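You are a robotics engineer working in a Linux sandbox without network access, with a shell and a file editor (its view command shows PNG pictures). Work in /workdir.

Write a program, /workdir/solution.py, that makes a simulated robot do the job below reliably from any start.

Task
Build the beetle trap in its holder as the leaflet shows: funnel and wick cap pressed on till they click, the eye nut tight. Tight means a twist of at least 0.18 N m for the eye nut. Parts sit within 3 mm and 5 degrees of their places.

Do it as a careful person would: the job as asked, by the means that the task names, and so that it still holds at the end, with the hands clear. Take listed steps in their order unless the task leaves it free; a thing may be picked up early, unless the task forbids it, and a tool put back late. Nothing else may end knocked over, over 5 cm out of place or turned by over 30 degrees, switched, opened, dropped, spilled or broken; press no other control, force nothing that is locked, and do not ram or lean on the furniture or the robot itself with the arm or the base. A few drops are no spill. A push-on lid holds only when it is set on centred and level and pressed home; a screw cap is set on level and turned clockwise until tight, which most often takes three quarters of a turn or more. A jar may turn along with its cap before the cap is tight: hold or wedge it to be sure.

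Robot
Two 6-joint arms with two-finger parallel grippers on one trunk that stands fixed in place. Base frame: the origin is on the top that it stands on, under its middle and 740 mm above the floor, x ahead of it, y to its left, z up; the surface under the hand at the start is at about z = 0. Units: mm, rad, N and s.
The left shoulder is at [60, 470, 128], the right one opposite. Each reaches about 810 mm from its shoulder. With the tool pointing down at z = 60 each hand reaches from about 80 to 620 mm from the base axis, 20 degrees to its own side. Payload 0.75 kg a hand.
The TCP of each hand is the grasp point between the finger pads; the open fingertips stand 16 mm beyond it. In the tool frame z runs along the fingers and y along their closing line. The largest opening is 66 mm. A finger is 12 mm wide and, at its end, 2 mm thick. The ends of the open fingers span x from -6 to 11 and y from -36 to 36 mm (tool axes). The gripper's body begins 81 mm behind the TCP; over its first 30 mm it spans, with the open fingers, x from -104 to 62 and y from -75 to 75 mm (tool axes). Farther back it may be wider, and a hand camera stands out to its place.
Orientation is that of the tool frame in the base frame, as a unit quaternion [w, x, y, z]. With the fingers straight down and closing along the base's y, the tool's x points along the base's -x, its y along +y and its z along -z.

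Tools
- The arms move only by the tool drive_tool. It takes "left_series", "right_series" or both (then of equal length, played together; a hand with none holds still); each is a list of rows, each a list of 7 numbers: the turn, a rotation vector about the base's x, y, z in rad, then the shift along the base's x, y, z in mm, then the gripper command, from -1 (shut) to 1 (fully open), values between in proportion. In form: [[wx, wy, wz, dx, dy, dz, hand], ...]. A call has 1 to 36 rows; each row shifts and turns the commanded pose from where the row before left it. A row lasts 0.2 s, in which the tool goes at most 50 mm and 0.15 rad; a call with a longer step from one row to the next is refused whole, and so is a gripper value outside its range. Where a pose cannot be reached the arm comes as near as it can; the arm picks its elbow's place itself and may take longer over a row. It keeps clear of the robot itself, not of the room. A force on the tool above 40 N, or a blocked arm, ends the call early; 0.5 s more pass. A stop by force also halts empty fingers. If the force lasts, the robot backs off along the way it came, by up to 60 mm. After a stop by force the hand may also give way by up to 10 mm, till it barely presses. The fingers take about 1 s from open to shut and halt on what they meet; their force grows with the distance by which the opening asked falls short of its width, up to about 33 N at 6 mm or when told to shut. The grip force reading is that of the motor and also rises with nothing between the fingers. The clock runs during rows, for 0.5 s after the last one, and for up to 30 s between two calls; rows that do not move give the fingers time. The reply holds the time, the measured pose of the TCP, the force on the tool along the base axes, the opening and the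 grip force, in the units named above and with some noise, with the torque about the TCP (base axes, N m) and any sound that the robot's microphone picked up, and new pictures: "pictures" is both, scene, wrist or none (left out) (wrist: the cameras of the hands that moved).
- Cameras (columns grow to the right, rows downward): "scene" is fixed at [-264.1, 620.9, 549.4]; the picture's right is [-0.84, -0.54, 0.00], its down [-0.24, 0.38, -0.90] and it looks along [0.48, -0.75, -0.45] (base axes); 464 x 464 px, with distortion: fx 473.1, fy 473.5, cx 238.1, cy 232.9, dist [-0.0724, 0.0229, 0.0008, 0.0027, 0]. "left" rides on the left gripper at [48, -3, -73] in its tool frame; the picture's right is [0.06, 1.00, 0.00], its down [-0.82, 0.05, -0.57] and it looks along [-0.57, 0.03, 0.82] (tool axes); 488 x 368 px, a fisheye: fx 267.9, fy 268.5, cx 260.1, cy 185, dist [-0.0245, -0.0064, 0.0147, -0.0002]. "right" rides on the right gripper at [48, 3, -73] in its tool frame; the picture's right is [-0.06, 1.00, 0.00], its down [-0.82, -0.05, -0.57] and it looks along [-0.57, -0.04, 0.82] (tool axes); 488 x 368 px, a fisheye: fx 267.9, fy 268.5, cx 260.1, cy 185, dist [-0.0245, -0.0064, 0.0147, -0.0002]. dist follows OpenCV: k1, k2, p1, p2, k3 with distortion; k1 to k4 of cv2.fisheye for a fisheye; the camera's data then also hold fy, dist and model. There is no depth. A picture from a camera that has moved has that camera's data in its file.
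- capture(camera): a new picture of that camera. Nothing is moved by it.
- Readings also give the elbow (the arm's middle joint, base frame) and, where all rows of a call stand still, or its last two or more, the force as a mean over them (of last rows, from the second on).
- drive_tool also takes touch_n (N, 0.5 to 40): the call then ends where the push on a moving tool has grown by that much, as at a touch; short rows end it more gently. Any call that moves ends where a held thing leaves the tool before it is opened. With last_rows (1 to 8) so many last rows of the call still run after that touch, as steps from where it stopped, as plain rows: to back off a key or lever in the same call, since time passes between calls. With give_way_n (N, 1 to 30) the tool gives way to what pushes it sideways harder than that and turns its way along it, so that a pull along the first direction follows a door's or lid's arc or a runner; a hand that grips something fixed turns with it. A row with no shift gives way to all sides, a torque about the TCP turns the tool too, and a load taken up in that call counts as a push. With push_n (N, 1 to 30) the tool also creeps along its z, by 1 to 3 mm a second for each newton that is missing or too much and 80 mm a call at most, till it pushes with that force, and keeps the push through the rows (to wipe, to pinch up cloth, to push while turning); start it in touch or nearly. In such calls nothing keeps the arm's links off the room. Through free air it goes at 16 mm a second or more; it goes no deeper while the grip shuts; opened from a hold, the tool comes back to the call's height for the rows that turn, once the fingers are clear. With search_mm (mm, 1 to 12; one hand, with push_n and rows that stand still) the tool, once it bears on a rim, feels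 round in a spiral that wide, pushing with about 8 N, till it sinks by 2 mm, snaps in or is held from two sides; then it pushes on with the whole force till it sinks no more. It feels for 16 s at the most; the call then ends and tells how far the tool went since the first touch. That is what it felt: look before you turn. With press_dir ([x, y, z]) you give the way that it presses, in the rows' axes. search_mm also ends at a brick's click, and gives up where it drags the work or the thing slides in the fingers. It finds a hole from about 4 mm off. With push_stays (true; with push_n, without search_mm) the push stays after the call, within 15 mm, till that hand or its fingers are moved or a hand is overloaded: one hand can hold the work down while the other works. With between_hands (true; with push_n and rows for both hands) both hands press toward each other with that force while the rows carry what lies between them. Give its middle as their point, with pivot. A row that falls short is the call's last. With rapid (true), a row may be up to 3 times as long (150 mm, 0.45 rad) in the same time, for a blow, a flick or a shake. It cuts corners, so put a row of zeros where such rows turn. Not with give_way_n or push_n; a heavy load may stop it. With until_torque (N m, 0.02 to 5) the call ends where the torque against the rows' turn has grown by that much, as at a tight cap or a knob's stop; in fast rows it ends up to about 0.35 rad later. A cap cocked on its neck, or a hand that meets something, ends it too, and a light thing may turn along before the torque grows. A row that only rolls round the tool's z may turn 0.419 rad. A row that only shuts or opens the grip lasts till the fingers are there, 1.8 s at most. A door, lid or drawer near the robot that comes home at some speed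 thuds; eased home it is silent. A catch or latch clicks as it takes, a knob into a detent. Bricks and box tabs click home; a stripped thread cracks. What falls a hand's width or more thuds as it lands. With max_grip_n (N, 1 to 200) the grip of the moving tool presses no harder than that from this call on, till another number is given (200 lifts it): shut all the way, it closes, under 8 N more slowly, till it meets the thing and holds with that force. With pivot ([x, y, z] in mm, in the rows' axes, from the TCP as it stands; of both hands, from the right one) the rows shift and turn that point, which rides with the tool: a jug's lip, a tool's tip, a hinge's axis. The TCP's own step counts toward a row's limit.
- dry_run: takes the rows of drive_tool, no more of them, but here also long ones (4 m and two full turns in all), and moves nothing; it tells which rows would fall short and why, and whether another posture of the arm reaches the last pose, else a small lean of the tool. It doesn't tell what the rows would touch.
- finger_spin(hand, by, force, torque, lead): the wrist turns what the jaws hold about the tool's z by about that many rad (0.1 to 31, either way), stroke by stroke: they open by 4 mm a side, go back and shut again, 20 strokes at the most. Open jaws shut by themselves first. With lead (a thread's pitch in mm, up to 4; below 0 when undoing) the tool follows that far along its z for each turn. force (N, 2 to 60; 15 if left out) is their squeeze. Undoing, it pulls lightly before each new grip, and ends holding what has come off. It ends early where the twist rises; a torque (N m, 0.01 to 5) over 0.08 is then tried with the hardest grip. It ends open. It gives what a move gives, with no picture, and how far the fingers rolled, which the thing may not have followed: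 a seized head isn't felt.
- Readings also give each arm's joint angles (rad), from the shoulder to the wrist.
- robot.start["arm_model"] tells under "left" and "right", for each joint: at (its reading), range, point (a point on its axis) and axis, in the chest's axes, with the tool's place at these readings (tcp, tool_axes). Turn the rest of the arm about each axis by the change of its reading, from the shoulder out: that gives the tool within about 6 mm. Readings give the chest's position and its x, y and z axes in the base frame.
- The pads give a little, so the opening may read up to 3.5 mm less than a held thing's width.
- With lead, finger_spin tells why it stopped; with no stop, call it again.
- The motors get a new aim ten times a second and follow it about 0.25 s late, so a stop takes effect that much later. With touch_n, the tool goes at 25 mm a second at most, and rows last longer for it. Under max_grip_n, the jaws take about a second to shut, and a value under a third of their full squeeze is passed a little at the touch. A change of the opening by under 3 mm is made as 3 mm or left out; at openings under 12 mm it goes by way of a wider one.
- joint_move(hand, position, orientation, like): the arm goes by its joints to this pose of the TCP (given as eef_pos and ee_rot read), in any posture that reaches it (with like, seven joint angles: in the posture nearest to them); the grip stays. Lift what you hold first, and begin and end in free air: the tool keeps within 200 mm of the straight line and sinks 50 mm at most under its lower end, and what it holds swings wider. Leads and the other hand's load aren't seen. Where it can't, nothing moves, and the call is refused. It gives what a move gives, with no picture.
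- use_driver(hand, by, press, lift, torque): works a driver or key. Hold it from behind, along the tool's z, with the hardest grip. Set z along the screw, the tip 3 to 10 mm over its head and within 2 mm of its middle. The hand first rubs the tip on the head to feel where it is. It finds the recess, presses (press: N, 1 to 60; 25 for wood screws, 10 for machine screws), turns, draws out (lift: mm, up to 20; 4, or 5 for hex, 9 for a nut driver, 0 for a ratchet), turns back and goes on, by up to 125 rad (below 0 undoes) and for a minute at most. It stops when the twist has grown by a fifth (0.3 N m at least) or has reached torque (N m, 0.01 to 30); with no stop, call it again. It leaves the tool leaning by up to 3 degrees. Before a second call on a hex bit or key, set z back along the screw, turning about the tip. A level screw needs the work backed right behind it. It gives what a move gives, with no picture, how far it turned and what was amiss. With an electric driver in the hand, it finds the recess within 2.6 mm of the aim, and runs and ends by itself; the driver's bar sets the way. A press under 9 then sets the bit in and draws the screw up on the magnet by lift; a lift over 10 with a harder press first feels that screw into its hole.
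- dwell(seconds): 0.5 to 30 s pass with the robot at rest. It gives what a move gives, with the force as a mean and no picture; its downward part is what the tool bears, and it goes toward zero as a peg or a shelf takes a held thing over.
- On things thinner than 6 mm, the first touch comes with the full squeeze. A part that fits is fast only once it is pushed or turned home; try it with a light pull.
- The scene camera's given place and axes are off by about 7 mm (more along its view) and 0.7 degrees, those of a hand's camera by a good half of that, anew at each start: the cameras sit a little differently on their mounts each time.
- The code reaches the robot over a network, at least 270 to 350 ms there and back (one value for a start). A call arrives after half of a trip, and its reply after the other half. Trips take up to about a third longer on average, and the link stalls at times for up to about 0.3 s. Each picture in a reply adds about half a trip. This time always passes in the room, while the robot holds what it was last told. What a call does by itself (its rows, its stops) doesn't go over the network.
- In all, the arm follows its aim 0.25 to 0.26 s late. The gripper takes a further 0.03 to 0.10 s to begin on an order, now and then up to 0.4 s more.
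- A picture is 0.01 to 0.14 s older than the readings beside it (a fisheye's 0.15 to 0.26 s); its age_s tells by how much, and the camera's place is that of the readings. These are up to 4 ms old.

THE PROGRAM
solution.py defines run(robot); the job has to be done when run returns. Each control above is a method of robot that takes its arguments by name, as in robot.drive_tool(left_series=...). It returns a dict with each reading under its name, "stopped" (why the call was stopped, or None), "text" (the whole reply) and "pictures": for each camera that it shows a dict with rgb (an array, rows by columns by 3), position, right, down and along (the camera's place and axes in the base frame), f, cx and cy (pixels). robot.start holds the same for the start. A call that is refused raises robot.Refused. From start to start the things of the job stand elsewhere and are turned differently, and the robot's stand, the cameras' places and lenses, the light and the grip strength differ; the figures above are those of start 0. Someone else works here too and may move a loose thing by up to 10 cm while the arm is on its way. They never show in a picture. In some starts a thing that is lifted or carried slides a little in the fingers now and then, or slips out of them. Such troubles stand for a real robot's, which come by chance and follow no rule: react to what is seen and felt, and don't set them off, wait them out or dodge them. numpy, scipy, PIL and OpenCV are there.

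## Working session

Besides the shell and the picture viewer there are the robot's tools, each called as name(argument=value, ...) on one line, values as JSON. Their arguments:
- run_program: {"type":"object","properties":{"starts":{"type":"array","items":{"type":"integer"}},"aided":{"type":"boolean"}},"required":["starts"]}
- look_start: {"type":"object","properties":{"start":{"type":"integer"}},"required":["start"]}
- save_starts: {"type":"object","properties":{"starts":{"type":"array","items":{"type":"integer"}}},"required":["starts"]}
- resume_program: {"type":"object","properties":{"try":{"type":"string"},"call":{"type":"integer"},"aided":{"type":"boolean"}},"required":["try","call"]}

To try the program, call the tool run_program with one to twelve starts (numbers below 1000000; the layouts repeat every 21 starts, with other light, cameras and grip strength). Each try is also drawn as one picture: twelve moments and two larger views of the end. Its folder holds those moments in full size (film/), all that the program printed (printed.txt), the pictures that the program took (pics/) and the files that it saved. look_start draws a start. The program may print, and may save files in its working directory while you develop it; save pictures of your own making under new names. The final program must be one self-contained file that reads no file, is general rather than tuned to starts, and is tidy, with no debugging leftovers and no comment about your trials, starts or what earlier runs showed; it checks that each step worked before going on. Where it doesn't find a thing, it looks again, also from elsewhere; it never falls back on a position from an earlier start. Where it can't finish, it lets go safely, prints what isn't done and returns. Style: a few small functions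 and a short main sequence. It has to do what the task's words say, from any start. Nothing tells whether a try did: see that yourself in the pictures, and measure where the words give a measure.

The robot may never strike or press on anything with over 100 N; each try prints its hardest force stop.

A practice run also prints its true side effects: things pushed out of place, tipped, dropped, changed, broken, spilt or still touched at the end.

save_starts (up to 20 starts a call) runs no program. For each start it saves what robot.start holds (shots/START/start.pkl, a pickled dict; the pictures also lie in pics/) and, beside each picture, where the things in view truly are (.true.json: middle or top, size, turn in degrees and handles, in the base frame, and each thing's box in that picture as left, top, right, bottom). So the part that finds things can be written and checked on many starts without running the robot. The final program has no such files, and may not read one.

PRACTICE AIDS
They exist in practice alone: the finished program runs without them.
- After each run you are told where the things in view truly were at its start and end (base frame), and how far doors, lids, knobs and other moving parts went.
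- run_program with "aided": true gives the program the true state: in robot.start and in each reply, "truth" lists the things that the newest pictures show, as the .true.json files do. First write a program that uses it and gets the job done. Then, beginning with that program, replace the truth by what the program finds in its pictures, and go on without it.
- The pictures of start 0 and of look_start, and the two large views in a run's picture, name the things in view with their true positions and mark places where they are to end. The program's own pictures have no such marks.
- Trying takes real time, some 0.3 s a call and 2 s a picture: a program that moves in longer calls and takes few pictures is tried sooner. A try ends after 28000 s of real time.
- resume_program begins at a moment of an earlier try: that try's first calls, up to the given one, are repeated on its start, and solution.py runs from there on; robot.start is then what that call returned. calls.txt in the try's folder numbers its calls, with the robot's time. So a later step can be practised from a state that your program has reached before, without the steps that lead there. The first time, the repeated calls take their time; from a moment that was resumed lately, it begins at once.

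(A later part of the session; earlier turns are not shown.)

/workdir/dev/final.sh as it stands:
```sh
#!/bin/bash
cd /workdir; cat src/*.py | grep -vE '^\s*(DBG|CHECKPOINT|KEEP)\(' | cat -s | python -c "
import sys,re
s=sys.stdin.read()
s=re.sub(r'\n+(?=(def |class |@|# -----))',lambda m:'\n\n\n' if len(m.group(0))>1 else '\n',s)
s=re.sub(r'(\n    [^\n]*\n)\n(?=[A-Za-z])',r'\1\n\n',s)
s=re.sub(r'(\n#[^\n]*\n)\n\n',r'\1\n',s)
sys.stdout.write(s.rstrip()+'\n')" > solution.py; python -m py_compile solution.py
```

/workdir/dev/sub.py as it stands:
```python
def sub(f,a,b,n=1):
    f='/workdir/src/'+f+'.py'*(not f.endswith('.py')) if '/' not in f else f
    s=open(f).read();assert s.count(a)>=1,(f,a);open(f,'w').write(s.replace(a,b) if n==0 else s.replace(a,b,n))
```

```bash
cd /workdir && sed -n 1620,2120p solution.py
```

```text
    arm.carry(None)
    arm.move(arm.pose @ shift(z=-30))


def set_down(arm, pose):
    part = arm.load
    travel(arm, arm.joints_at(shift(z=50) @ pose @ inv(arm.hold)))
    watch_hold(arm)
    tool = pose @ inv(arm.hold)
    for height in (15, 5):
        arm.move(shift(z=height) @ tool)
    arm.glide(shift(z=-1.5) @ tool, 3.)
    let_go(arm)
    part.pose = pose


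def shift_over_table(part, move):
    if not move:
        raise Trouble(f"no hand can bring the {part.name} to its place")
    take(move.arm, part, move.grip)
    set_down(move.arm, move.way[-1])


def fetch(arms, part, ways):
    """Get the part into a hand that can bring it along one of the ways; returns that move."""
    for _ in range(4):
        planner = Planner(arms, part)
        move = planner.best(part.pose, ways)
        aside = not move and part.stands and planner.over_table(ways)
        moves = [move] if move else not aside and part.spare_grips and planner.relay(ways)
        if moves:
            take(moves[0].arm, part, moves[0].grip)
            for giver, taker in itertools.pairwise(moves):
                take_over(taker.arm, taker.grip, giver.way[-1])
            return moves[-1]
        shift_over_table(part, aside)
    raise Trouble(f"the {part.name} does not get nearer to its place")


def withdraw(arm):
    """Draw an empty hand straight back from what is near it, and then up, as far as there is room."""
    for step in range(0 if arm.load else 7):
        space = Space(arm)
        now = space.rooms(arm.joints, arm.width)
        tight = min(now[:2]) < 10
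        pose = arm.pose @ shift(z=-25) if tight and step < 3 else shift(z=35) @ arm.pose
        q, least = arm.joints_at(pose), np.minimum(10, now - 1)
        if (tight or pose[2, 3] < 260) and ease(q) > 0 and all(space.rooms(q, arm.width) > least):
            arm.move(pose)


def put_down(arms, part):
    """Set the part down on a free place, if its grip allows that."""
    move = Planner(arms, part).over_table(None)
    if move:
        shift_over_table(part, move)


def empty_hand(arms, arm):
    """Set down what the hand still holds: on a free place, or else as low as it gets."""
    with contextlib.suppress(Trouble):
        put_down(arms, arm.load)
    if arm.load:
        arm.move(shift(z=-carry(arm.load.pose, arm.load.shape.cloud)[:, 2].min()) @ arm.pose, touch_n=8)
        let_go(arm)


# ---------------------------------------------------------------- joining parts

class Joint:
    """A part and its seats on the base. Offsets are poses of the part in its seat's axes.

    entry: the height at which the two first meet; mouth: where that is on the base; clicks: it has a catch.
    """
    MISSES = [(0, 0, 0), (0, 0, 0), (1, 1, 2), (-1, -1, -2), (1, -1, -3), (-1, 1, 3)]

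    def __init__(self, part, base, seats, entry, mouth=None, clicks=False):
        self.part, self.base, self.seats, self.entry, self.clicks = part, base, seats, entry, clicks
        self.arm, self.seat, self.mouth, self.done = None, seats[0], mouth or (0, 0, entry), False

    @property
    def way(self):
        return [shift(z=self.entry + 13), shift(z=self.entry / 2), shift()]

    @property
    def ways(self):
        return [[self.base.pose @ seat @ offset for offset in self.way] for seat in self.seats]

    @property
    def offset(self):
        return inv(self.base.pose @ self.seat) @ self.part.pose

    @property
    def trap(self):
        return [thing for thing in self.arm.things if thing.joined]

    def hunches(self, things):
        """Where a lost part is most likely to be, but for on the table."""
        last = self.part.last_pose
        if last is None:
            return []
        seat = self.base.pose @ self.seat
        return [seat, last] if np.linalg.norm((last - seat)[:2, 3]) < 25 else [last]

    def built(self):
        return {thing: inv(self.base.pose) @ thing.pose for thing in self.trap if thing is not self.part}

    def rebuild(self, built):
        """Let all that is joined follow the base to its corrected pose."""
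        for thing, pose in built.items():
            thing.pose = self.base.pose @ pose

    def tool_at(self, offset):
        return self.base.pose @ self.seat @ offset @ inv(self.arm.hold)

    def sits(self, within=2.5):
        """Whether the part is neither too high, aside nor askew; the seat itself keeps it from being too low."""
        x, y, z = carry(self.offset, self.part.shape.middle) - self.part.shape.middle
        askew = apart(shift(), self.offset)[1] if self.part.shape is FIN else tilt_of(self.offset)
        return max(np.hypot(x, y) - .5, z) < within and askew < 4

    def base_slacks(self, *riders):
        """The fins hide the funnel's post, so they stand in for it."""
        fins = [thing for thing in self.trap if thing.shape is FIN and self.base.shape is FUNNEL]
        return [loose([self.base, *fins, *riders], 1.5, 1, .25 if self.base.shape is HOLDER else .6, 1),
                *[Slack([fin], fin.pose, (1, .3, .3), (.3, .5, .5)) for fin in fins]]

    def swept(self):
        """The part and the arm that holds it, at the places that they are yet to pass."""
        tools = [self.tool_at(offset) for offset in self.way]
        tools += [tools[-1] @ shift(z=-back) for back in (30, 65)]
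        return [*[Thing("part", self.part.shape, pose=tool @ self.arm.hold) for tool in tools[:-2]],
                *[link for tool in tools for link in self.arm.body(self.arm.joints_at(tool))]]

    def measure(self, slacks, own, count):
        """Fit part and base to the own hand's picture and to some from the other hand."""
        arm, others, built = self.arm, known(self.arm.things) + self.arm.body(), self.built()
        target, avoid = carry(self.base.pose @ self.seat, self.mouth), self.swept() if arm.load else ()
        result = fit(slacks, [own, *observe(arm.other, target, slacks, others, count, [own], avoid)], others, 7)
        if min(result.support[self.part], result.support[self.base]) < .25:
            return False
        adopt(result)
        self.rebuild(built)
        return True

    def sight(self, count):
        """Measure how the held part lies to the base; tells if both were seen."""
        arm, part, own = self.arm, self.part, self.arm.look()
        seen = self.measure([*in_hand(arm), *self.base_slacks(), Slack([part, own], arm.pose, 2, .5)], own, count)
        arm.carry(part, inv(arm.pose) @ part.pose)
        return seen

    def check(self):
        """Measure if the part that was let go sits as it should."""
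        for count in (1, 3):
            slacks = [loose([self.part], 1.5, 1.5, 1, 1.5), spinning(self.part), *self.base_slacks(self.part)]
            if self.measure(slacks, self.arm.look(), count) and self.sits():
                return True
        return False

    def follow(self, offsets, stride=3.):
        """Go through these offsets, as long as nothing holds the part up."""
        for offset in offsets:
            free = self.arm.move(self.tool_at(offset), stride) and np.hypot(*(self.offset - offset)[:2, 3]) < 8
            if not free or offset[2, 3] < min(self.offset[2, 3] - 4.5, self.entry):
                self.arm.relax()
                return False
        return True

    def lower(self, x, y, yaw):
        miss = shift(x, y) @ about(Z_AXIS, yaw)
        heights = [self.entry + 9, self.entry + 6, self.entry + 3, max(self.entry - 7, 2)]
        return (self.follow([shift(z=height) @ miss for height in heights])
                and self.follow([shift(z=height) for height in np.arange(self.entry - 17, 2, -10)]))

    def press(self):
        """Press the part home, if need be till it clicks; tells if it got there."""
        arm, down = self.arm, -self.base.pose[:3, 2]
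        for force in (10, 21, 28, 34) if self.clicks else (4,):
            free = arm.push(self.tool_at(shift()), force * down, self.part.pose[:3, 3])
            height = self.offset[2, 3]
            if arm.clicked or not free or height > 5:
                break
        arm.relax()
        return arm.clicked if self.clicks else height < max(2.5, self.entry / 15)

    def back_off(self):
        """Draw the part straight up from where it is, till it is clear of the base."""
        tool = self.arm.pose
        for height in np.arange(10, self.way[0][2, 3] - self.offset[2, 3] + 5, 10):
            self.arm.move(shift(z=height) @ tool, 4.)

    def bring(self, arms):
        move = fetch(arms, self.part, self.ways)
        self.arm, self.seat = move.arm, inv(self.base.pose) @ move.way[-1]
        travel(self.arm, self.arm.joints_at(self.tool_at(shift(z=10) @ self.way[0])))

    def insert(self):
        self.arm.clicked = False
        for miss in self.MISSES:
            self.arm.move(self.tool_at(self.way[0]), 6.)
            if not self.sight(2):
                raise Trouble(f"the {self.part.name} does not show as it should in the hand")
            if self.lower(*miss) and self.press() or self.sight(1) and self.sits(4) and self.press():
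                return
            self.back_off()
        raise Trouble(f"the {self.part.name} does not go in")

    def place(self, arms):
        self.bring(arms)
        self.insert()
        let_go(self.arm)
        self.arm.move(self.arm.pose @ shift(z=-35))
        if not (self.check() or self.clicks):
            raise Trouble(f"the {self.part.name} does not sit as it should")
        self.part.joined = True

    def finish(self, arms):
        """The seats are all alike, so the part counts as sitting in the first."""
        self.part.pose = self.base.pose @ self.seats[0]

    def locate(self, arms):
        if self.part.pose is None:
            find_again(arms, self.part, self.hunches(arms[0].things))

    def make(self, arms):
        self.locate(arms)
        if not self.part.joined:
            self.place(arms)
        self.finish(arms)
        self.done = True


class FinJoint(Joint):
    """A fin goes into the post's groove with its lower corner first, and then down into the rim's fork."""

    @staticmethod
    def tipped(x, y, z):
        return shift(x - 33, y, z) @ about(Y_AXIS, 2.5) @ shift(33)

    @property
    def way(self):
        return [self.tipped(15, 0, 40), shift(1, 0, 25), shift()]

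    def hunches(self, things):
        slots = [named(things, "rack").pose @ shift(0, y, 8) for y in SLOTS]
        fins = [thing for thing in known(things) if thing.shape is FIN]
        return super().hunches(things) + [slot for slot in slots if all(apart(slot, f.pose)[0] > 20 for f in fins)]

    def lower(self, x, y, yaw):
        if not self.follow([self.tipped(out, y, 38) for out in (11.5, 9.5, 7.5)]):
            return False
        zigzag = [(5, 0, 37), (4, 1.2, 35), (3, -1.2, 33), (2, 1.8, 31), (1.5, -1.8, 29), (1.5, 0, 27)]
        self.arm.play([self.arm.joints_at(self.tool_at(self.tipped(*step))) for step in np.repeat(zigzag, 2, 0)])
        swung = shift(-33) @ about(Z_AXIS, yaw) @ shift(33)
        return self.follow([shift(.5, 0, 18) @ swung, shift(z=13) @ swung, shift(z=9.5) @ swung, shift(z=1) @ swung])


class RoofJoint(Joint):
    """The roof's square hole takes the stud first; the stud then shows in it, and tells where the post is."""

    def find_stud(self):
        view, roof = self.arm.look(), self.part
        seen = refine([loose([roof], 1, 1, 1, 1)], [view], self.arm.body(), (4, 3, 2, 2), (.01, .01)).poses[roof]
        tip = carry(seen @ inv(roof.pose) @ self.base.pose, (0, 0, 198))
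        away = unit((tip - view.pose[:3, 3]) * [1, 1, 0])
        rim = np.array([carry(about(Z_AXIS, angle), away) for angle in range(-105, 106, 15)])
        steps = np.mgrid[-4:4.1:.2, -4:4.1:.2, 0:1].reshape(3, -1).T
        inner, outer = (sample(view.likeness("red"), view.pixels(tip + steps[:, None] + rim * radius)).mean(1)
                        for radius in (2.5, 3.5))
        if (outer - inner).max() > .6:
            for thing in self.trap:
                thing.pose = shift(*steps[(outer - inner).argmax()]) @ thing.pose

    def lower(self, x, y, yaw):
        if not self.follow([shift(x, y, height) for height in (40.5, 37.5, 34.5, 24.5)]):
            return False
        for twist in (0, 0, 2, -2, 4, -4):
            self.follow([shift(z=height) @ about(Z_AXIS, twist) for height in (20.5, 16.5)])
            self.find_stud()
            if self.follow([shift(z=height) @ about(Z_AXIS, twist) for height in (16, 5)]):
                return True
        return False


class NutJoint(Joint):
    """The nut is set on the stud from the side, and then turned from above by its eye, half a turn at a time."""
    THREAD, TORQUE, EYE = 3.5, .33, 6.2

    def stand(self, height=0.):
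        """A posture with a finger on either side of the eye, leaning no more than the reach demands."""
        point = carry(self.base.pose @ self.seat, (0, 0, 38.5 + height))
        out = unit((point - self.arm.shoulder) * [1, 1, 0])
        for lean in np.arange(0, .6, .01):
            tools = [frame(way * self.part.pose[:3, 0], lean * out - Z_AXIS, point) for way in (1, -1)]
            q = min((self.arm.joints_at(tool) for tool in tools), key=lambda q: abs(q[5] + 1.3))
            if ease(q) > 3:
                return q
        raise Trouble("the nut is out of reach from above")

    def find_eye(self):
        """Measure from the own hand how the nut is turned, and how far it has come down."""
        view, built = self.arm.look(), self.built()
        height = np.clip(self.offset[2, 3], -self.THREAD, 0)
        self.part.pose = self.base.pose @ self.seat @ frame(self.offset[:3, 0], Z_AXIS, (0, 0, height))
        slacks = [loose([self.part], .2, .7, .3, 26), loose([self.base, self.part], 1.5, 1, .5, 1)]
        result = fit(slacks, [view], known(self.arm.things), 5, .45)
        if min(result.support.values()) < .25:
            raise Trouble("the nut does not show on the stud")
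        adopt(result)
        self.rebuild(built)

    def twist(self, angle, stride):
        """Roll the hand clockwise; tells if the twist ended that."""
        arm, start = self.arm, self.arm.joints[5]
        rolls = np.arange(stride / 2, min(angle, HIGHEST[5] - .05 - start), stride)
        arm.play([arm.goal + np.eye(6)[5] * roll for roll in rolls], until_torque=self.TORQUE)
        turned = arm.joints[5] - start
        self.part.pose = self.part.pose @ turn([0, 0, -turned]) @ shift(z=-turned / 2 / np.pi)
        return "torque" in arm.stop

    def stroke(self):
        """Grip the eye, turn it, let go and roll back; tells if it is tight, which takes two stops by the twist."""
        arm = self.arm
        arm.goal = (arm.goal + arm.joints) / 2
        arm.play(swing(arm.goal, self.stand()), moving=False)
        arm.set_fingers(0., max_grip_n=200)
        tight = holds(arm, self.EYE) and self.twist(np.pi, .09) and self.twist(.6, .03)
        arm.set_fingers(OPEN)
        arm.play(swing(arm.goal, np.r_[arm.goal[:5], self.stand()[5]]))
        self.find_eye()
        return tight

    def finish(self, arms):
        self.arm = arm = min(arms, key=lambda a: np.linalg.norm(a.shoulder - self.part.middle))
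        park(arm.other)
        arm.fingers = 1.
        travel(arm, self.stand(45))
        for height in (30, 15, 4):
            arm.move(arm.tool_at(self.stand(height)))
        self.find_eye()
        arm.move(arm.tool_at(self.stand()))
        tight = any(self.stroke() for _ in range(20))
        for height in (10, 25, 45):
            arm.move(arm.tool_at(self.stand(height)))
        if not (tight and self.check() and self.offset[2, 3] < -1.5):
            raise Trouble("the nut is not tight")


# ---------------------------------------------------------------- the job

def set_up(robot):
    things = [*fixtures(), *make_parts(), Thing("holder", HOLDER, "brown"), Thing("rack", RACK, "brown"),
              Thing("leaflet", LEAFLET, "pale")]
    arms = left, right = Arm(robot, "left", things), Arm(robot, "right", things)
    left.other, right.other = right, left
    return arms, things


def leaflet_steps(things):
    holder, jar, strainer, funnel, roof, nut, vial, cap = (
        named(things, name) for name in "holder jar strainer funnel roof nut vial cap".split())
    spins = [about(Z_AXIS, angle) for angle in range(0, 360, 30)]
    return [Joint(jar, holder, [shift(z=8) @ Q for Q in QUARTERS], 28),
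            Joint(strainer, jar, [shift(z=3) @ Q for Q in QUARTERS], 65),
            Joint(funnel, jar, [shift(z=66.5) @ Q for Q in QUARTERS], 8.5, clicks=True),
            *[FinJoint(named(things, f"fin {k}"), funnel, [Q @ shift(39, 0, 42.5)], 10, (-10, 0, 60))
              for k, Q in enumerate(QUARTERS, 1)],
            RoofJoint(roof, funnel, [shift(z=160.5) @ about(Z_AXIS, -90)], 31.5),
            NutJoint(nut, roof, [shift(z=27.5) @ spin for spin in spins], 10),
            Joint(vial, roof, [shift(30, -30, -28.5) @ spin for spin in spins], 41),
            Joint(cap, vial, [shift(z=50.5) @ spin for spin in spins], 10, clicks=True)]


@contextlib.contextmanager
def imagined(steps):
    """The parts as they will be after these steps."""
    poses = {step.part: step.part.pose for step in steps}
    for step in steps:
        step.part.pose = step.base.pose @ step.seats[0]
    yield
    for part, pose in poses.items():
        part.pose = pose


def make_room(arms, steps):
    """Move parts aside that lie where the trap is to stand, or that it would keep the hands from."""
    site = steps[0].base.pose[:2, 3]
    for k, step in enumerate(steps):
        part = step.part
        if k and part.stands and part.pose is not None and np.linalg.norm(part.middle[:2] - site) < 260:
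            with imagined(steps[:k]):
                later, ways = Planner(arms, part), step.ways
            on_site = np.linalg.norm(part.middle[:2] - site) < 70
            if on_site or not (later.best(part.pose, ways) or later.over_table(ways)):
                shift_over_table(part, Planner(arms, part).over_table(ways, later))


def recover(arms, steps, new_grip):
    """After a trouble: get the hands clear, set down what needs a new grip, and find what was lost."""
    for arm in arms:
        withdraw(arm)
        if new_grip and arm.load and arm.load.stands:
            put_down(arms, arm.load)
    for step in steps:
        if step.part.lost:
            step.locate(arms)


def persist(arms, steps, action, tries=8):
    for attempt in range(1, tries + 1):
        try:
            if attempt > 1 or any(step.part.lost for step in steps):
                recover(arms, steps, attempt % 2)
            return action()
        except Trouble as trouble:
            print(f"{trouble}{'; trying again' * (attempt < tries)}")
    raise Trouble("giving up")


def build(arms, things, steps):
    views = first_survey(arms)
    calibrate(arms, views)
    find_all(views, things)
    persist(arms, steps, lambda: find_site(arms, things))
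    with contextlib.suppress(Trouble):
        persist(arms, steps, lambda: make_room(arms, steps), 3)
    for step in steps:
        persist(arms, steps, functools.partial(step.make, arms))


def run(robot):
    arms, things = set_up(robot)
    steps = leaflet_steps(things)
    try:
        build(arms, things, steps)
    except Exception as error:
        print(f"Stopped: {error}")
    for arm in arms:
        with contextlib.suppress(Trouble):
            if arm.load:
                empty_hand(arms, arm)
            withdraw(arm)
            park(arm)
    missing = [step.part.name for step in steps if not step.done]
    print("Not fitted: " + ", ".join(missing) if missing else "The trap is built.")
```

```bash
cd /workdir/dev && python - <<'E'
from sub import sub
sub('65_kit','"""Upside down, it is taken between its rim and the vial\'s hole, or by the rim, and turned over from hand to hand."""','"""Upside down, it is taken between rim and vial hole, or by the rim, and turned over from hand to hand."""')
E
cd .. && dev/final.sh; awk 'length>120' solution.py; grep -nE "DBG|CHECKPOINT|KEEP|truth|open\(" solution.py; cp solution.py /tmp/final_v2.py; cp -r src /tmp/src_bak7; cat dev/st.py
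```

```text
"""st.py RUN : attempts per part, troubles"""
import sys,glob,re,collections
for f in sorted(glob.glob(f'/workdir/runs/{sys.argv[1]}_*/dbg.txt')):
    out=[];n=collections.Counter()
    for l in open(f):
        w=l.split()
        if len(w)<2:continue
        if w[1][0]=='#' and w[2] in('sight','check'):n[w[2][0]]+=1
        if w[1] in('sought','twist','TROUBLE'):n[{'sought':'k','twist':'w','TROUBLE':'T'}[w[1]]]+=1
        if w[1]=='CHECKPOINT':
            x=''.join(f'{k}{v}' for k,v in n.items() if v>1 or k in 'kT')
            if x:out.append(w[2]+':'+x)
            n.clear()
    print(f.split('start')[1].split('/')[0],*out,'| rest',dict(n) or '')
```

run_program(starts=[200,201,202,203,204,205,206,207,208,209,210,211])

```text
start 200: the program ran to its end; ended at 1918 s after 580 calls; force stops 0; side effects: none; picture: runs/055_start200/film.png
truly, at the start (base frame, mm): catch jar middle [320.0, -213.0, 38.0], turned -121.0 degrees; drain strainer middle [333.0, -43.0, 29.0], turned 116.0 degrees; trap fin middle [71.0, 257.0, 70.0], turned 19.0 degrees; trap fin middle [86.0, 214.0, 70.0], turned 19.0 degrees; trap fin middle [100.0, 172.0, 70.0], turned 19.0 degrees; trap fin middle [115.0, 129.0, 70.0], turned 19.0 degrees; trap roof middle [403.0, -478.0, 12.0], turned 161.0 degrees; lure vial middle [173.0, 24.0, 30.0], turned -137.0 degrees; trap funnel middle [87.0, -159.0, 99.0], turned -88.0 degrees; eye nut middle [112.0, -311.0, 8.0], turned -111.0 degrees; wick cap middle [151.0, -608.0, 10.0], turned 42.0 degrees; trap leaflet middle [495.0, -28.0, 133.0], turned -90.0 degrees; fin rack middle [71.0, 185.0, 22.0], turned -71.0 degrees
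truly, at the end (base frame, mm): catch jar middle [190.0, -140.0, 46.0], turned -91.0 degrees; drain strainer middle [189.0, -140.0, 41.0], turned 89.0 degrees; trap fin middle [190.0, -179.0, 179.0], turned -91.0 degrees; trap fin middle [150.0, -139.0, 179.0], turned 180.0 degrees; trap fin middle [191.0, -100.0, 179.0], turned 89.0 degrees; trap fin middle [230.0, -140.0, 179.0], turned -1.0 degrees; trap roof middle [190.0, -140.0, 247.0], turned -91.0 degrees; lure vial middle [160.0, -168.0, 237.0], turned -45.0 degrees; trap funnel middle [190.0, -140.0, 174.0], turned 179.0 degrees; eye nut middle [190.0, -140.0, 284.0], turned -170.0 degrees; wick cap middle [160.0, -168.0, 267.0], turned 168.0 degrees; fin rack middle [71.0, 185.0, 22.0], turned -71.0 degrees
the funnel has shifted; trying again
the hand missed the nut; trying again
the hand missed the nut; trying again
The trap is built.

start 201: the program ran to its end; ended at 1816 s after 567 calls; force stops 0; side effects: none; picture: runs/055_start201/film.png
truly, at the start (base frame, mm): catch jar middle [171.0, -14.0, 38.0], turned -132.0 degrees; drain strainer middle [358.0, -42.0, 29.0], turned -78.0 degrees; trap fin middle [292.0, 236.0, 70.0], turned 1.0 degrees; trap fin middle [293.0, 191.0, 70.0], turned 1.0 degrees; trap fin middle [294.0, 146.0, 70.0], turned 1.0 degrees; trap fin middle [295.0, 101.0, 70.0], turned 1.0 degrees; trap roof middle [257.0, -511.0, 12.0], turned -175.0 degrees; lure vial middle [162.0, 126.0, 30.0], turned 93.0 degrees; trap funnel middle [317.0, -256.0, 77.0], turned -29.0 degrees; eye nut middle [91.0, -50.0, 8.0], turned 2.0 degrees; wick cap middle [104.0, -354.0, 10.0], turned 86.0 degrees; fin rack middle [270.0, 168.0, 22.0], turned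 -89.0 degrees; trap leaflet middle [514.0, -193.0, 133.0], turned -90.0 degrees
truly, at the end (base frame, mm): catch jar middle [190.0, -140.0, 46.0], turned 179.0 degrees; trap fin middle [190.0, -180.0, 179.0], turned -91.0 degrees; trap fin middle [150.0, -140.0, 179.0], turned 180.0 degrees; trap fin middle [191.0, -101.0, 179.0], turned 90.0 degrees; trap fin middle [229.0, -140.0, 179.0], turned -1.0 degrees; trap roof middle [190.0, -140.0, 247.0], turned -91.0 degrees; lure vial middle [160.0, -169.0, 237.0], turned -97.0 degrees; trap funnel middle [190.0, -140.0, 174.0], turned -91.0 degrees; eye nut middle [190.0, -140.0, 284.0], turned 42.0 degrees; wick cap middle [160.0, -169.0, 267.0], turned 24.0 degrees; fin rack middle [270.0, 168.0, 22.0], turned -89.0 degrees; trap leaflet middle [514.0, -193.0, 133.0], turned -90.0 degrees
The trap is built.

start 202: the program ran to its end; ended at 1701 s after 545 calls; force stops 0; side effects: none; picture: runs/055_start202/film.png
truly, at the start (base frame, mm): catch jar middle [216.0, -6.0, 38.0], turned -110.0 degrees; drain strainer middle [172.0, 75.0, 29.0], turned -157.0 degrees; trap fin middle [398.0, 209.0, 70.0], turned 20.0 degrees; trap fin middle [413.0, 166.0, 70.0], turned 20.0 degrees; trap fin middle [428.0, 124.0, 70.0], turned 20.0 degrees; trap fin middle [443.0, 81.0, 70.0], turned 20.0 degrees; trap roof middle [360.0, -620.0, 12.0], turned -17.0 degrees; lure vial middle [294.0, -34.0, 30.0], turned -57.0 degrees; trap funnel middle [69.0, -239.0, 77.0], turned 126.0 degrees; eye nut middle [223.0, -489.0, 8.0], turned -5.0 degrees; wick cap middle [313.0, -397.0, 10.0], turned 97.0 degrees; trap leaflet middle [616.0, -219.0, 133.0], turned -104.0 degrees; fin rack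 middle [398.0, 137.0, 22.0], turned -70.0 degrees
truly, at the end (base frame, mm): catch jar middle [290.0, -140.0, 46.0], turned -91.0 degrees; trap fin middle [290.0, -180.0, 179.0], turned -90.0 degrees; trap fin middle [251.0, -139.0, 179.0], turned 179.0 degrees; trap fin middle [291.0, -100.0, 179.0], turned 90.0 degrees; trap fin middle [330.0, -139.0, 179.0], turned -1.0 degrees; trap roof middle [291.0, -139.0, 247.0], turned -89.0 degrees; lure vial middle [261.0, -170.0, 237.0], turned 86.0 degrees; trap funnel middle [290.0, -140.0, 174.0], turned -90.0 degrees; eye nut middle [290.0, -140.0, 284.0], turned 161.0 degrees; wick cap middle [261.0, -170.0, 267.0], turned -40.0 degrees; fin rack middle [398.0, 137.0, 22.0], turned -70.0 degrees
The trap is built.

start 203: the program ran to its end; ended at 1990 s after 607 calls; force stops 0; side effects: none; picture: runs/055_start203/film.png
truly, at the start (base frame, mm): catch jar middle [170.0, -232.0, 38.0], turned 29.0 degrees; drain strainer middle [117.0, 182.0, 29.0], turned -24.0 degrees; trap fin middle [319.0, 197.0, 70.0], turned 1.0 degrees; trap fin middle [320.0, 152.0, 70.0], turned 1.0 degrees; trap fin middle [321.0, 107.0, 70.0], turned 1.0 degrees; trap fin middle [322.0, 62.0, 70.0], turned 1.0 degrees; trap roof middle [253.0, -531.0, 12.0], turned -13.0 degrees; lure vial middle [461.0, -30.0, 30.0], turned 15.0 degrees; trap funnel middle [414.0, -166.0, 77.0], turned 69.0 degrees; eye nut middle [243.0, -337.0, 8.0], turned 94.0 degrees; wick cap middle [388.0, -347.0, 10.0], turned 70.0 degrees; fin rack middle [297.0, 129.0, 22.0], turned -89.0 degrees; trap leaflet middle [645.0, -159.0, 133.0], turned -87.0 degrees
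truly, at the end (base frame, mm): catch jar middle [290.0, -139.0, 46.0], turned 0.0 degrees; trap fin middle [290.0, -179.0, 179.0], turned -90.0 degrees; trap fin middle [250.0, -139.0, 179.0], turned 180.0 degrees; trap fin middle [290.0, -101.0, 179.0], turned 90.0 degrees; trap fin middle [330.0, -140.0, 179.0], turned 0.0 degrees; trap roof middle [290.0, -140.0, 247.0], turned -90.0 degrees; lure vial middle [260.0, -169.0, 237.0], turned 25.0 degrees; trap funnel middle [290.0, -139.0, 174.0], turned 0.0 degrees; eye nut middle [290.0, -139.0, 284.0], turned -169.0 degrees; wick cap middle [260.0, -169.0, 267.0], turned 55.0 degrees; fin rack middle [297.0, 127.0, 22.0], turned -89.0 degrees
the strainer was not between the fingers; trying again
The trap is built.

start 204: the program ran to its end; ended at 1716 s after 540 calls; force stops 0; side effects: none; picture: runs/055_start204/film.png
truly, at the start (base frame, mm): catch jar middle [76.0, -230.0, 38.0], turned 14.0 degrees; drain strainer middle [125.0, -136.0, 29.0], turned -12.0 degrees; trap fin middle [308.0, 211.0, 70.0], turned 31.0 degrees; trap fin middle [331.0, 172.0, 70.0], turned 31.0 degrees; trap fin middle [354.0, 133.0, 70.0], turned 31.0 degrees; trap fin middle [377.0, 94.0, 70.0], turned 31.0 degrees; trap roof middle [486.0, -571.0, 12.0], turned -100.0 degrees; lure vial middle [159.0, 52.0, 30.0], turned -122.0 degrees; trap funnel middle [309.0, -358.0, 77.0], turned 167.0 degrees; eye nut middle [239.0, -221.0, 8.0], turned -128.0 degrees; wick cap middle [354.0, -579.0, 10.0], turned 126.0 degrees; fin rack middle [322.0, 140.0, 22.0], turned -59.0 degrees
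truly, at the end (base frame, mm): catch jar middle [290.0, -140.0, 46.0], turned -1.0 degrees; trap fin middle [289.0, -180.0, 179.0], turned -92.0 degrees; trap fin middle [250.0, -139.0, 179.0], turned 179.0 degrees; trap fin middle [291.0, -101.0, 179.0], turned 89.0 degrees; trap fin middle [330.0, -141.0, 179.0], turned -2.0 degrees; trap roof middle [290.0, -140.0, 247.0], turned -93.0 degrees; lure vial middle [258.0, -169.0, 237.0], turned 35.0 degrees; trap funnel middle [290.0, -140.0, 174.0], turned 179.0 degrees; eye nut middle [290.0, -140.0, 284.0], turned 41.0 degrees; wick cap middle [258.0, -169.0, 267.0], turned 54.0 degrees; fin rack middle [322.0, 141.0, 22.0], turned -59.0 degrees
The trap is built.

start 205: the program ran to its end; ended at 1919 s after 603 calls; force stops 0; side effects: none; picture: runs/055_start205/film.png
truly, at the start (base frame, mm): catch jar middle [96.0, -20.0, 38.0], turned -38.0 degrees; drain strainer middle [428.0, -90.0, 29.0], turned 108.0 degrees; trap fin middle [425.0, 180.0, 70.0], turned -34.0 degrees; trap fin middle [400.0, 143.0, 70.0], turned -34.0 degrees; trap fin middle [375.0, 106.0, 70.0], turned -34.0 degrees; trap fin middle [349.0, 68.0, 70.0], turned -34.0 degrees; trap roof middle [389.0, -526.0, 12.0], turned 11.0 degrees; lure vial middle [142.0, 181.0, 30.0], turned -149.0 degrees; trap funnel middle [207.0, -259.0, 77.0], turned -165.0 degrees; eye nut middle [187.0, -379.0, 8.0], turned 167.0 degrees; wick cap middle [360.0, -227.0, 10.0], turned 141.0 degrees; fin rack middle [368.0, 138.0, 22.0], turned -124.0 degrees; trap leaflet middle [633.0, -110.0, 133.0], turned -82.0 degrees
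truly, at the end (base frame, mm): catch jar middle [290.0, -140.0, 46.0], turned -1.0 degrees; drain strainer middle [289.0, -141.0, 41.0], turned -91.0 degrees; trap fin middle [290.0, -180.0, 179.0], turned -91.0 degrees; trap fin middle [251.0, -139.0, 179.0], turned 178.0 degrees; trap fin middle [291.0, -100.0, 179.0], turned 89.0 degrees; trap fin middle [330.0, -141.0, 179.0], turned -1.0 degrees; trap roof middle [290.0, -140.0, 247.0], turned -91.0 degrees; lure vial middle [259.0, -170.0, 237.0], turned -139.0 degrees; trap funnel middle [290.0, -140.0, 174.0], turned -91.0 degrees; eye nut middle [290.0, -140.0, 284.0], turned 159.0 degrees; wick cap middle [259.0, -170.0, 267.0], turned 54.0 degrees; fin rack middle [367.0, 138.0, 22.0], turned -124.0 degrees
the strainer was not between the fingers; trying again
The trap is built.

start 206: the program ran to its end; ended at 2142 s after 645 calls; force stops 0; side effects: none; picture: runs/055_start206/film.png
truly, at the start (base frame, mm): catch jar middle [131.0, -114.0, 38.0], turned -74.0 degrees; drain strainer middle [374.0, 109.0, 29.0], turned 65.0 degrees; trap fin middle [249.0, 233.0, 70.0], turned -28.0 degrees; trap fin middle [228.0, 193.0, 70.0], turned -28.0 degrees; trap fin middle [206.0, 154.0, 70.0], turned -28.0 degrees; trap fin middle [185.0, 114.0, 70.0], turned -28.0 degrees; trap roof middle [321.0, -498.0, 12.0], turned -100.0 degrees; lure vial middle [425.0, 276.0, 30.0], turned -51.0 degrees; trap funnel middle [410.0, -268.0, 77.0], turned -88.0 degrees; eye nut middle [134.0, -343.0, 8.0], turned -140.0 degrees; wick cap middle [176.0, -191.0, 10.0], turned -75.0 degrees; fin rack middle [196.0, 185.0, 22.0], turned -118.0 degrees
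truly, at the end (base frame, mm): catch jar middle [290.0, -140.0, 46.0], turned -91.0 degrees; trap fin middle [290.0, -180.0, 179.0], turned -91.0 degrees; trap fin middle [251.0, -139.0, 179.0], turned 179.0 degrees; trap fin middle [291.0, -100.0, 179.0], turned 89.0 degrees; trap fin middle [330.0, -141.0, 179.0], turned -1.0 degrees; trap roof middle [290.0, -140.0, 247.0], turned -92.0 degrees; lure vial middle [259.0, -170.0, 237.0], turned -62.0 degrees; trap funnel middle [290.0, -140.0, 174.0], turned -91.0 degrees; eye nut middle [290.0, -140.0, 284.0], turned 161.0 degrees; wick cap middle [259.0, -170.0, 267.0], turned -87.0 degrees; fin rack middle [196.0, 185.0, 22.0], turned -118.0 degrees
the vial was not between the fingers; trying again
The trap is built.

start 207: the program ran to its end; ended at 1044 s after 321 calls; force stops 0; side effects: none; picture: runs/055_start207/film.png
truly, at the start (base frame, mm): catch jar middle [126.0, 5.0, 38.0], turned 122.0 degrees; drain strainer middle [205.0, -320.0, 29.0], turned 94.0 degrees; trap fin middle [351.0, 167.0, 70.0], turned -14.0 degrees; trap fin middle [340.0, 124.0, 70.0], turned -14.0 degrees; trap fin middle [329.0, 80.0, 70.0], turned -14.0 degrees; trap fin middle [318.0, 36.0, 70.0], turned -14.0 degrees; trap roof middle [441.0, -538.0, 12.0], turned -144.0 degrees; lure vial middle [355.0, -116.0, 30.0], turned -28.0 degrees; trap funnel middle [325.0, -361.0, 77.0], turned -100.0 degrees; eye nut middle [189.0, -390.0, 8.0], turned 140.0 degrees; wick cap middle [-1.0, -329.0, 10.0], turned -48.0 degrees; fin rack middle [311.0, 108.0, 22.0], turned -104.0 degrees
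truly, at the end (base frame, mm): catch jar middle [126.0, 5.0, 38.0], turned 122.0 degrees; drain strainer middle [205.0, -320.0, 29.0], turned 94.0 degrees; trap fin middle [351.0, 167.0, 70.0], turned -14.0 degrees; trap fin middle [340.0, 124.0, 70.0], turned -14.0 degrees; trap fin middle [329.0, 80.0, 70.0], turned -14.0 degrees; trap fin middle [318.0, 36.0, 70.0], turned -14.0 degrees; trap roof middle [441.0, -538.0, 12.0], turned -144.0 degrees; lure vial middle [355.0, -116.0, 30.0], turned -28.0 degrees; trap funnel middle [325.0, -361.0, 77.0], turned -100.0 degrees; eye nut middle [189.0, -390.0, 8.0], turned 140.0 degrees; wick cap middle [-1.0, -329.0, 10.0], turned -48.0 degrees; fin rack middle [311.0, 108.0, 22.0], turned -104.0 degrees
the jar is not to be seen; trying again
the jar is not to be seen; trying again
the jar is not to be seen; trying again
the jar is not to be seen; trying again
the jar is not to be seen; trying again
the leaflet is not to be seen; trying again
the leaflet is not to be seen; trying again
the leaflet is not to be seen
Stopped: giving up
Not fitted: jar, strainer, funnel, fin 1, fin 2, fin 3, fin 4, roof, nut, vial, cap

start 208: the program ran to its end; ended at 1693 s after 525 calls; force stops 0; side effects: none; picture: runs/055_start208/film.png
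truly, at the start (base frame, mm): catch jar middle [253.0, -18.0, 38.0], turned 4.0 degrees; drain strainer middle [391.0, 33.0, 29.0], turned -150.0 degrees; trap fin middle [253.0, 242.0, 70.0], turned 3.0 degrees; trap fin middle [256.0, 197.0, 70.0], turned 3.0 degrees; trap fin middle [258.0, 152.0, 70.0], turned 3.0 degrees; trap fin middle [261.0, 107.0, 70.0], turned 3.0 degrees; trap roof middle [331.0, -549.0, 12.0], turned -67.0 degrees; lure vial middle [83.0, -215.0, 30.0], turned -2.0 degrees; trap funnel middle [284.0, -268.0, 77.0], turned -179.0 degrees; eye nut middle [176.0, -273.0, 8.0], turned -57.0 degrees; wick cap middle [232.0, -392.0, 10.0], turned 7.0 degrees; fin rack middle [233.0, 174.0, 22.0], turned -87.0 degrees; trap leaflet middle [615.0, -42.0, 133.0], turned -107.0 degrees
truly, at the end (base frame, mm): catch jar middle [290.0, -140.0, 46.0], turned -1.0 degrees; trap fin middle [290.0, -180.0, 179.0], turned -90.0 degrees; trap fin middle [251.0, -139.0, 179.0], turned 179.0 degrees; trap fin middle [291.0, -100.0, 179.0], turned 89.0 degrees; trap fin middle [330.0, -140.0, 179.0], turned -1.0 degrees; trap roof middle [291.0, -140.0, 247.0], turned -91.0 degrees; lure vial middle [260.0, -170.0, 237.0], turned -143.0 degrees; trap funnel middle [290.0, -140.0, 174.0], turned -91.0 degrees; eye nut middle [290.0, -140.0, 284.0], turned -171.0 degrees; wick cap middle [260.0, -170.0, 267.0], turned -109.0 degrees; fin rack middle [233.0, 175.0, 22.0], turned -87.0 degrees
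The trap is built.

start 209: the program ran to its end; ended at 1676 s after 530 calls; force stops 0; side effects: none; picture: runs/055_start209/film.png
truly, at the start (base frame, mm): catch jar middle [163.0, -26.0, 38.0], turned 90.0 degrees; drain strainer middle [428.0, 33.0, 29.0], turned -60.0 degrees; trap fin middle [292.0, 240.0, 70.0], turned -1.0 degrees; trap fin middle [291.0, 195.0, 70.0], turned -1.0 degrees; trap fin middle [291.0, 150.0, 70.0], turned -1.0 degrees; trap fin middle [290.0, 105.0, 70.0], turned -1.0 degrees; trap roof middle [264.0, -531.0, 12.0], turned 97.0 degrees; lure vial middle [242.0, -3.0, 30.0], turned -130.0 degrees; trap funnel middle [190.0, -265.0, 77.0], turned -176.0 degrees; eye nut middle [169.0, -108.0, 8.0], turned -135.0 degrees; wick cap middle [387.0, -242.0, 10.0], turned -143.0 degrees; fin rack middle [267.0, 173.0, 22.0], turned -91.0 degrees; trap leaflet middle [608.0, -162.0, 133.0], turned -94.0 degrees
truly, at the end (base frame, mm): catch jar middle [290.0, -140.0, 46.0], turned 89.0 degrees; trap fin middle [290.0, -180.0, 179.0], turned -90.0 degrees; trap fin middle [250.0, -139.0, 179.0], turned 179.0 degrees; trap fin middle [291.0, -100.0, 179.0], turned 89.0 degrees; trap fin middle [330.0, -140.0, 179.0], turned -1.0 degrees; trap roof middle [291.0, -140.0, 247.0], turned -90.0 degrees; lure vial middle [261.0, -169.0, 237.0], turned -35.0 degrees; trap funnel middle [290.0, -140.0, 174.0], turned -90.0 degrees; eye nut middle [290.0, -140.0, 284.0], turned 166.0 degrees; wick cap middle [261.0, -169.0, 267.0], turned -50.0 degrees; fin rack middle [267.0, 173.0, 22.0], turned -91.0 degrees
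The trap is built.

start 210: the program ran to its end; ended at 1862 s after 586 calls; force stops 0; side effects: none; picture: runs/055_start210/film.png
truly, at the start (base frame, mm): catch jar middle [63.0, 135.0, 38.0], turned 152.0 degrees; drain strainer middle [400.0, 70.0, 29.0], turned 140.0 degrees; trap fin middle [269.0, 228.0, 70.0], turned -9.0 degrees; trap fin middle [261.0, 183.0, 70.0], turned -9.0 degrees; trap fin middle [254.0, 139.0, 70.0], turned -9.0 degrees; trap fin middle [247.0, 94.0, 70.0], turned -9.0 degrees; trap roof middle [361.0, -419.0, 12.0], turned 63.0 degrees; lure vial middle [365.0, 201.0, 30.0], turned -74.0 degrees; trap funnel middle [372.0, -161.0, 77.0], turned 162.0 degrees; eye nut middle [265.0, -270.0, 8.0], turned -175.0 degrees; wick cap middle [201.0, -330.0, 10.0], turned -147.0 degrees; fin rack middle [234.0, 165.0, 22.0], turned -99.0 degrees; trap leaflet middle [624.0, -81.0, 133.0], turned -90.0 degrees
truly, at the end (base frame, mm): catch jar middle [290.0, -40.0, 46.0], turned 179.0 degrees; trap fin middle [290.0, -80.0, 179.0], turned -91.0 degrees; trap fin middle [250.0, -39.0, 179.0], turned 179.0 degrees; trap fin middle [290.0, 0.0, 179.0], turned 89.0 degrees; trap fin middle [330.0, -41.0, 179.0], turned -1.0 degrees; trap roof middle [290.0, -40.0, 247.0], turned -92.0 degrees; lure vial middle [259.0, -68.0, 237.0], turned -89.0 degrees; trap funnel middle [290.0, -40.0, 174.0], turned -91.0 degrees; eye nut middle [290.0, -40.0, 284.0], turned 102.0 degrees; wick cap middle [259.0, -68.0, 267.0], turned -122.0 degrees; fin rack middle [234.0, 165.0, 22.0], turned -100.0 degrees
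The trap is built.

start 211: the program ran to its end; ended at 2053 s after 632 calls; force stops 0; side effects: none; picture: runs/055_start211/film.png
truly, at the start (base frame, mm): catch jar middle [341.0, 88.0, 38.0], turned 120.0 degrees; drain strainer middle [244.0, 20.0, 29.0], turned 43.0 degrees; trap fin middle [192.0, 272.0, 70.0], turned 17.0 degrees; trap fin middle [205.0, 228.0, 70.0], turned 17.0 degrees; trap fin middle [218.0, 185.0, 70.0], turned 17.0 degrees; trap fin middle [231.0, 142.0, 70.0], turned 17.0 degrees; trap roof middle [359.0, -546.0, 12.0], turned -149.0 degrees; lure vial middle [89.0, -76.0, 30.0], turned -81.0 degrees; trap funnel middle [248.0, -216.0, 77.0], turned 25.0 degrees; eye nut middle [-32.0, -315.0, 8.0], turned -123.0 degrees; wick cap middle [232.0, -385.0, 10.0], turned 23.0 degrees; trap leaflet middle [482.0, -185.0, 133.0], turned -85.0 degrees; fin rack middle [188.0, 200.0, 22.0], turned -73.0 degrees
truly, at the end (base frame, mm): catch jar middle [241.0, -89.0, 46.0], turned 90.0 degrees; trap fin middle [240.0, -129.0, 179.0], turned -90.0 degrees; trap fin middle [202.0, -89.0, 179.0], turned 179.0 degrees; trap fin middle [241.0, -49.0, 179.0], turned 89.0 degrees; trap fin middle [281.0, -90.0, 179.0], turned -1.0 degrees; trap roof middle [241.0, -89.0, 247.0], turned -91.0 degrees; lure vial middle [210.0, -119.0, 237.0], turned 170.0 degrees; trap funnel middle [241.0, -89.0, 174.0], turned -91.0 degrees; eye nut middle [241.0, -89.0, 284.0], turned -170.0 degrees; wick cap middle [210.0, -119.0, 267.0], turned -78.0 degrees; fin rack middle [189.0, 199.0, 22.0], turned -74.0 degrees; trap leaflet middle [482.0, -187.0, 133.0], turned -86.0 degrees
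the roof slipped out of the hand; trying again
the nut slipped out of the hand; trying again
The trap is built.
```

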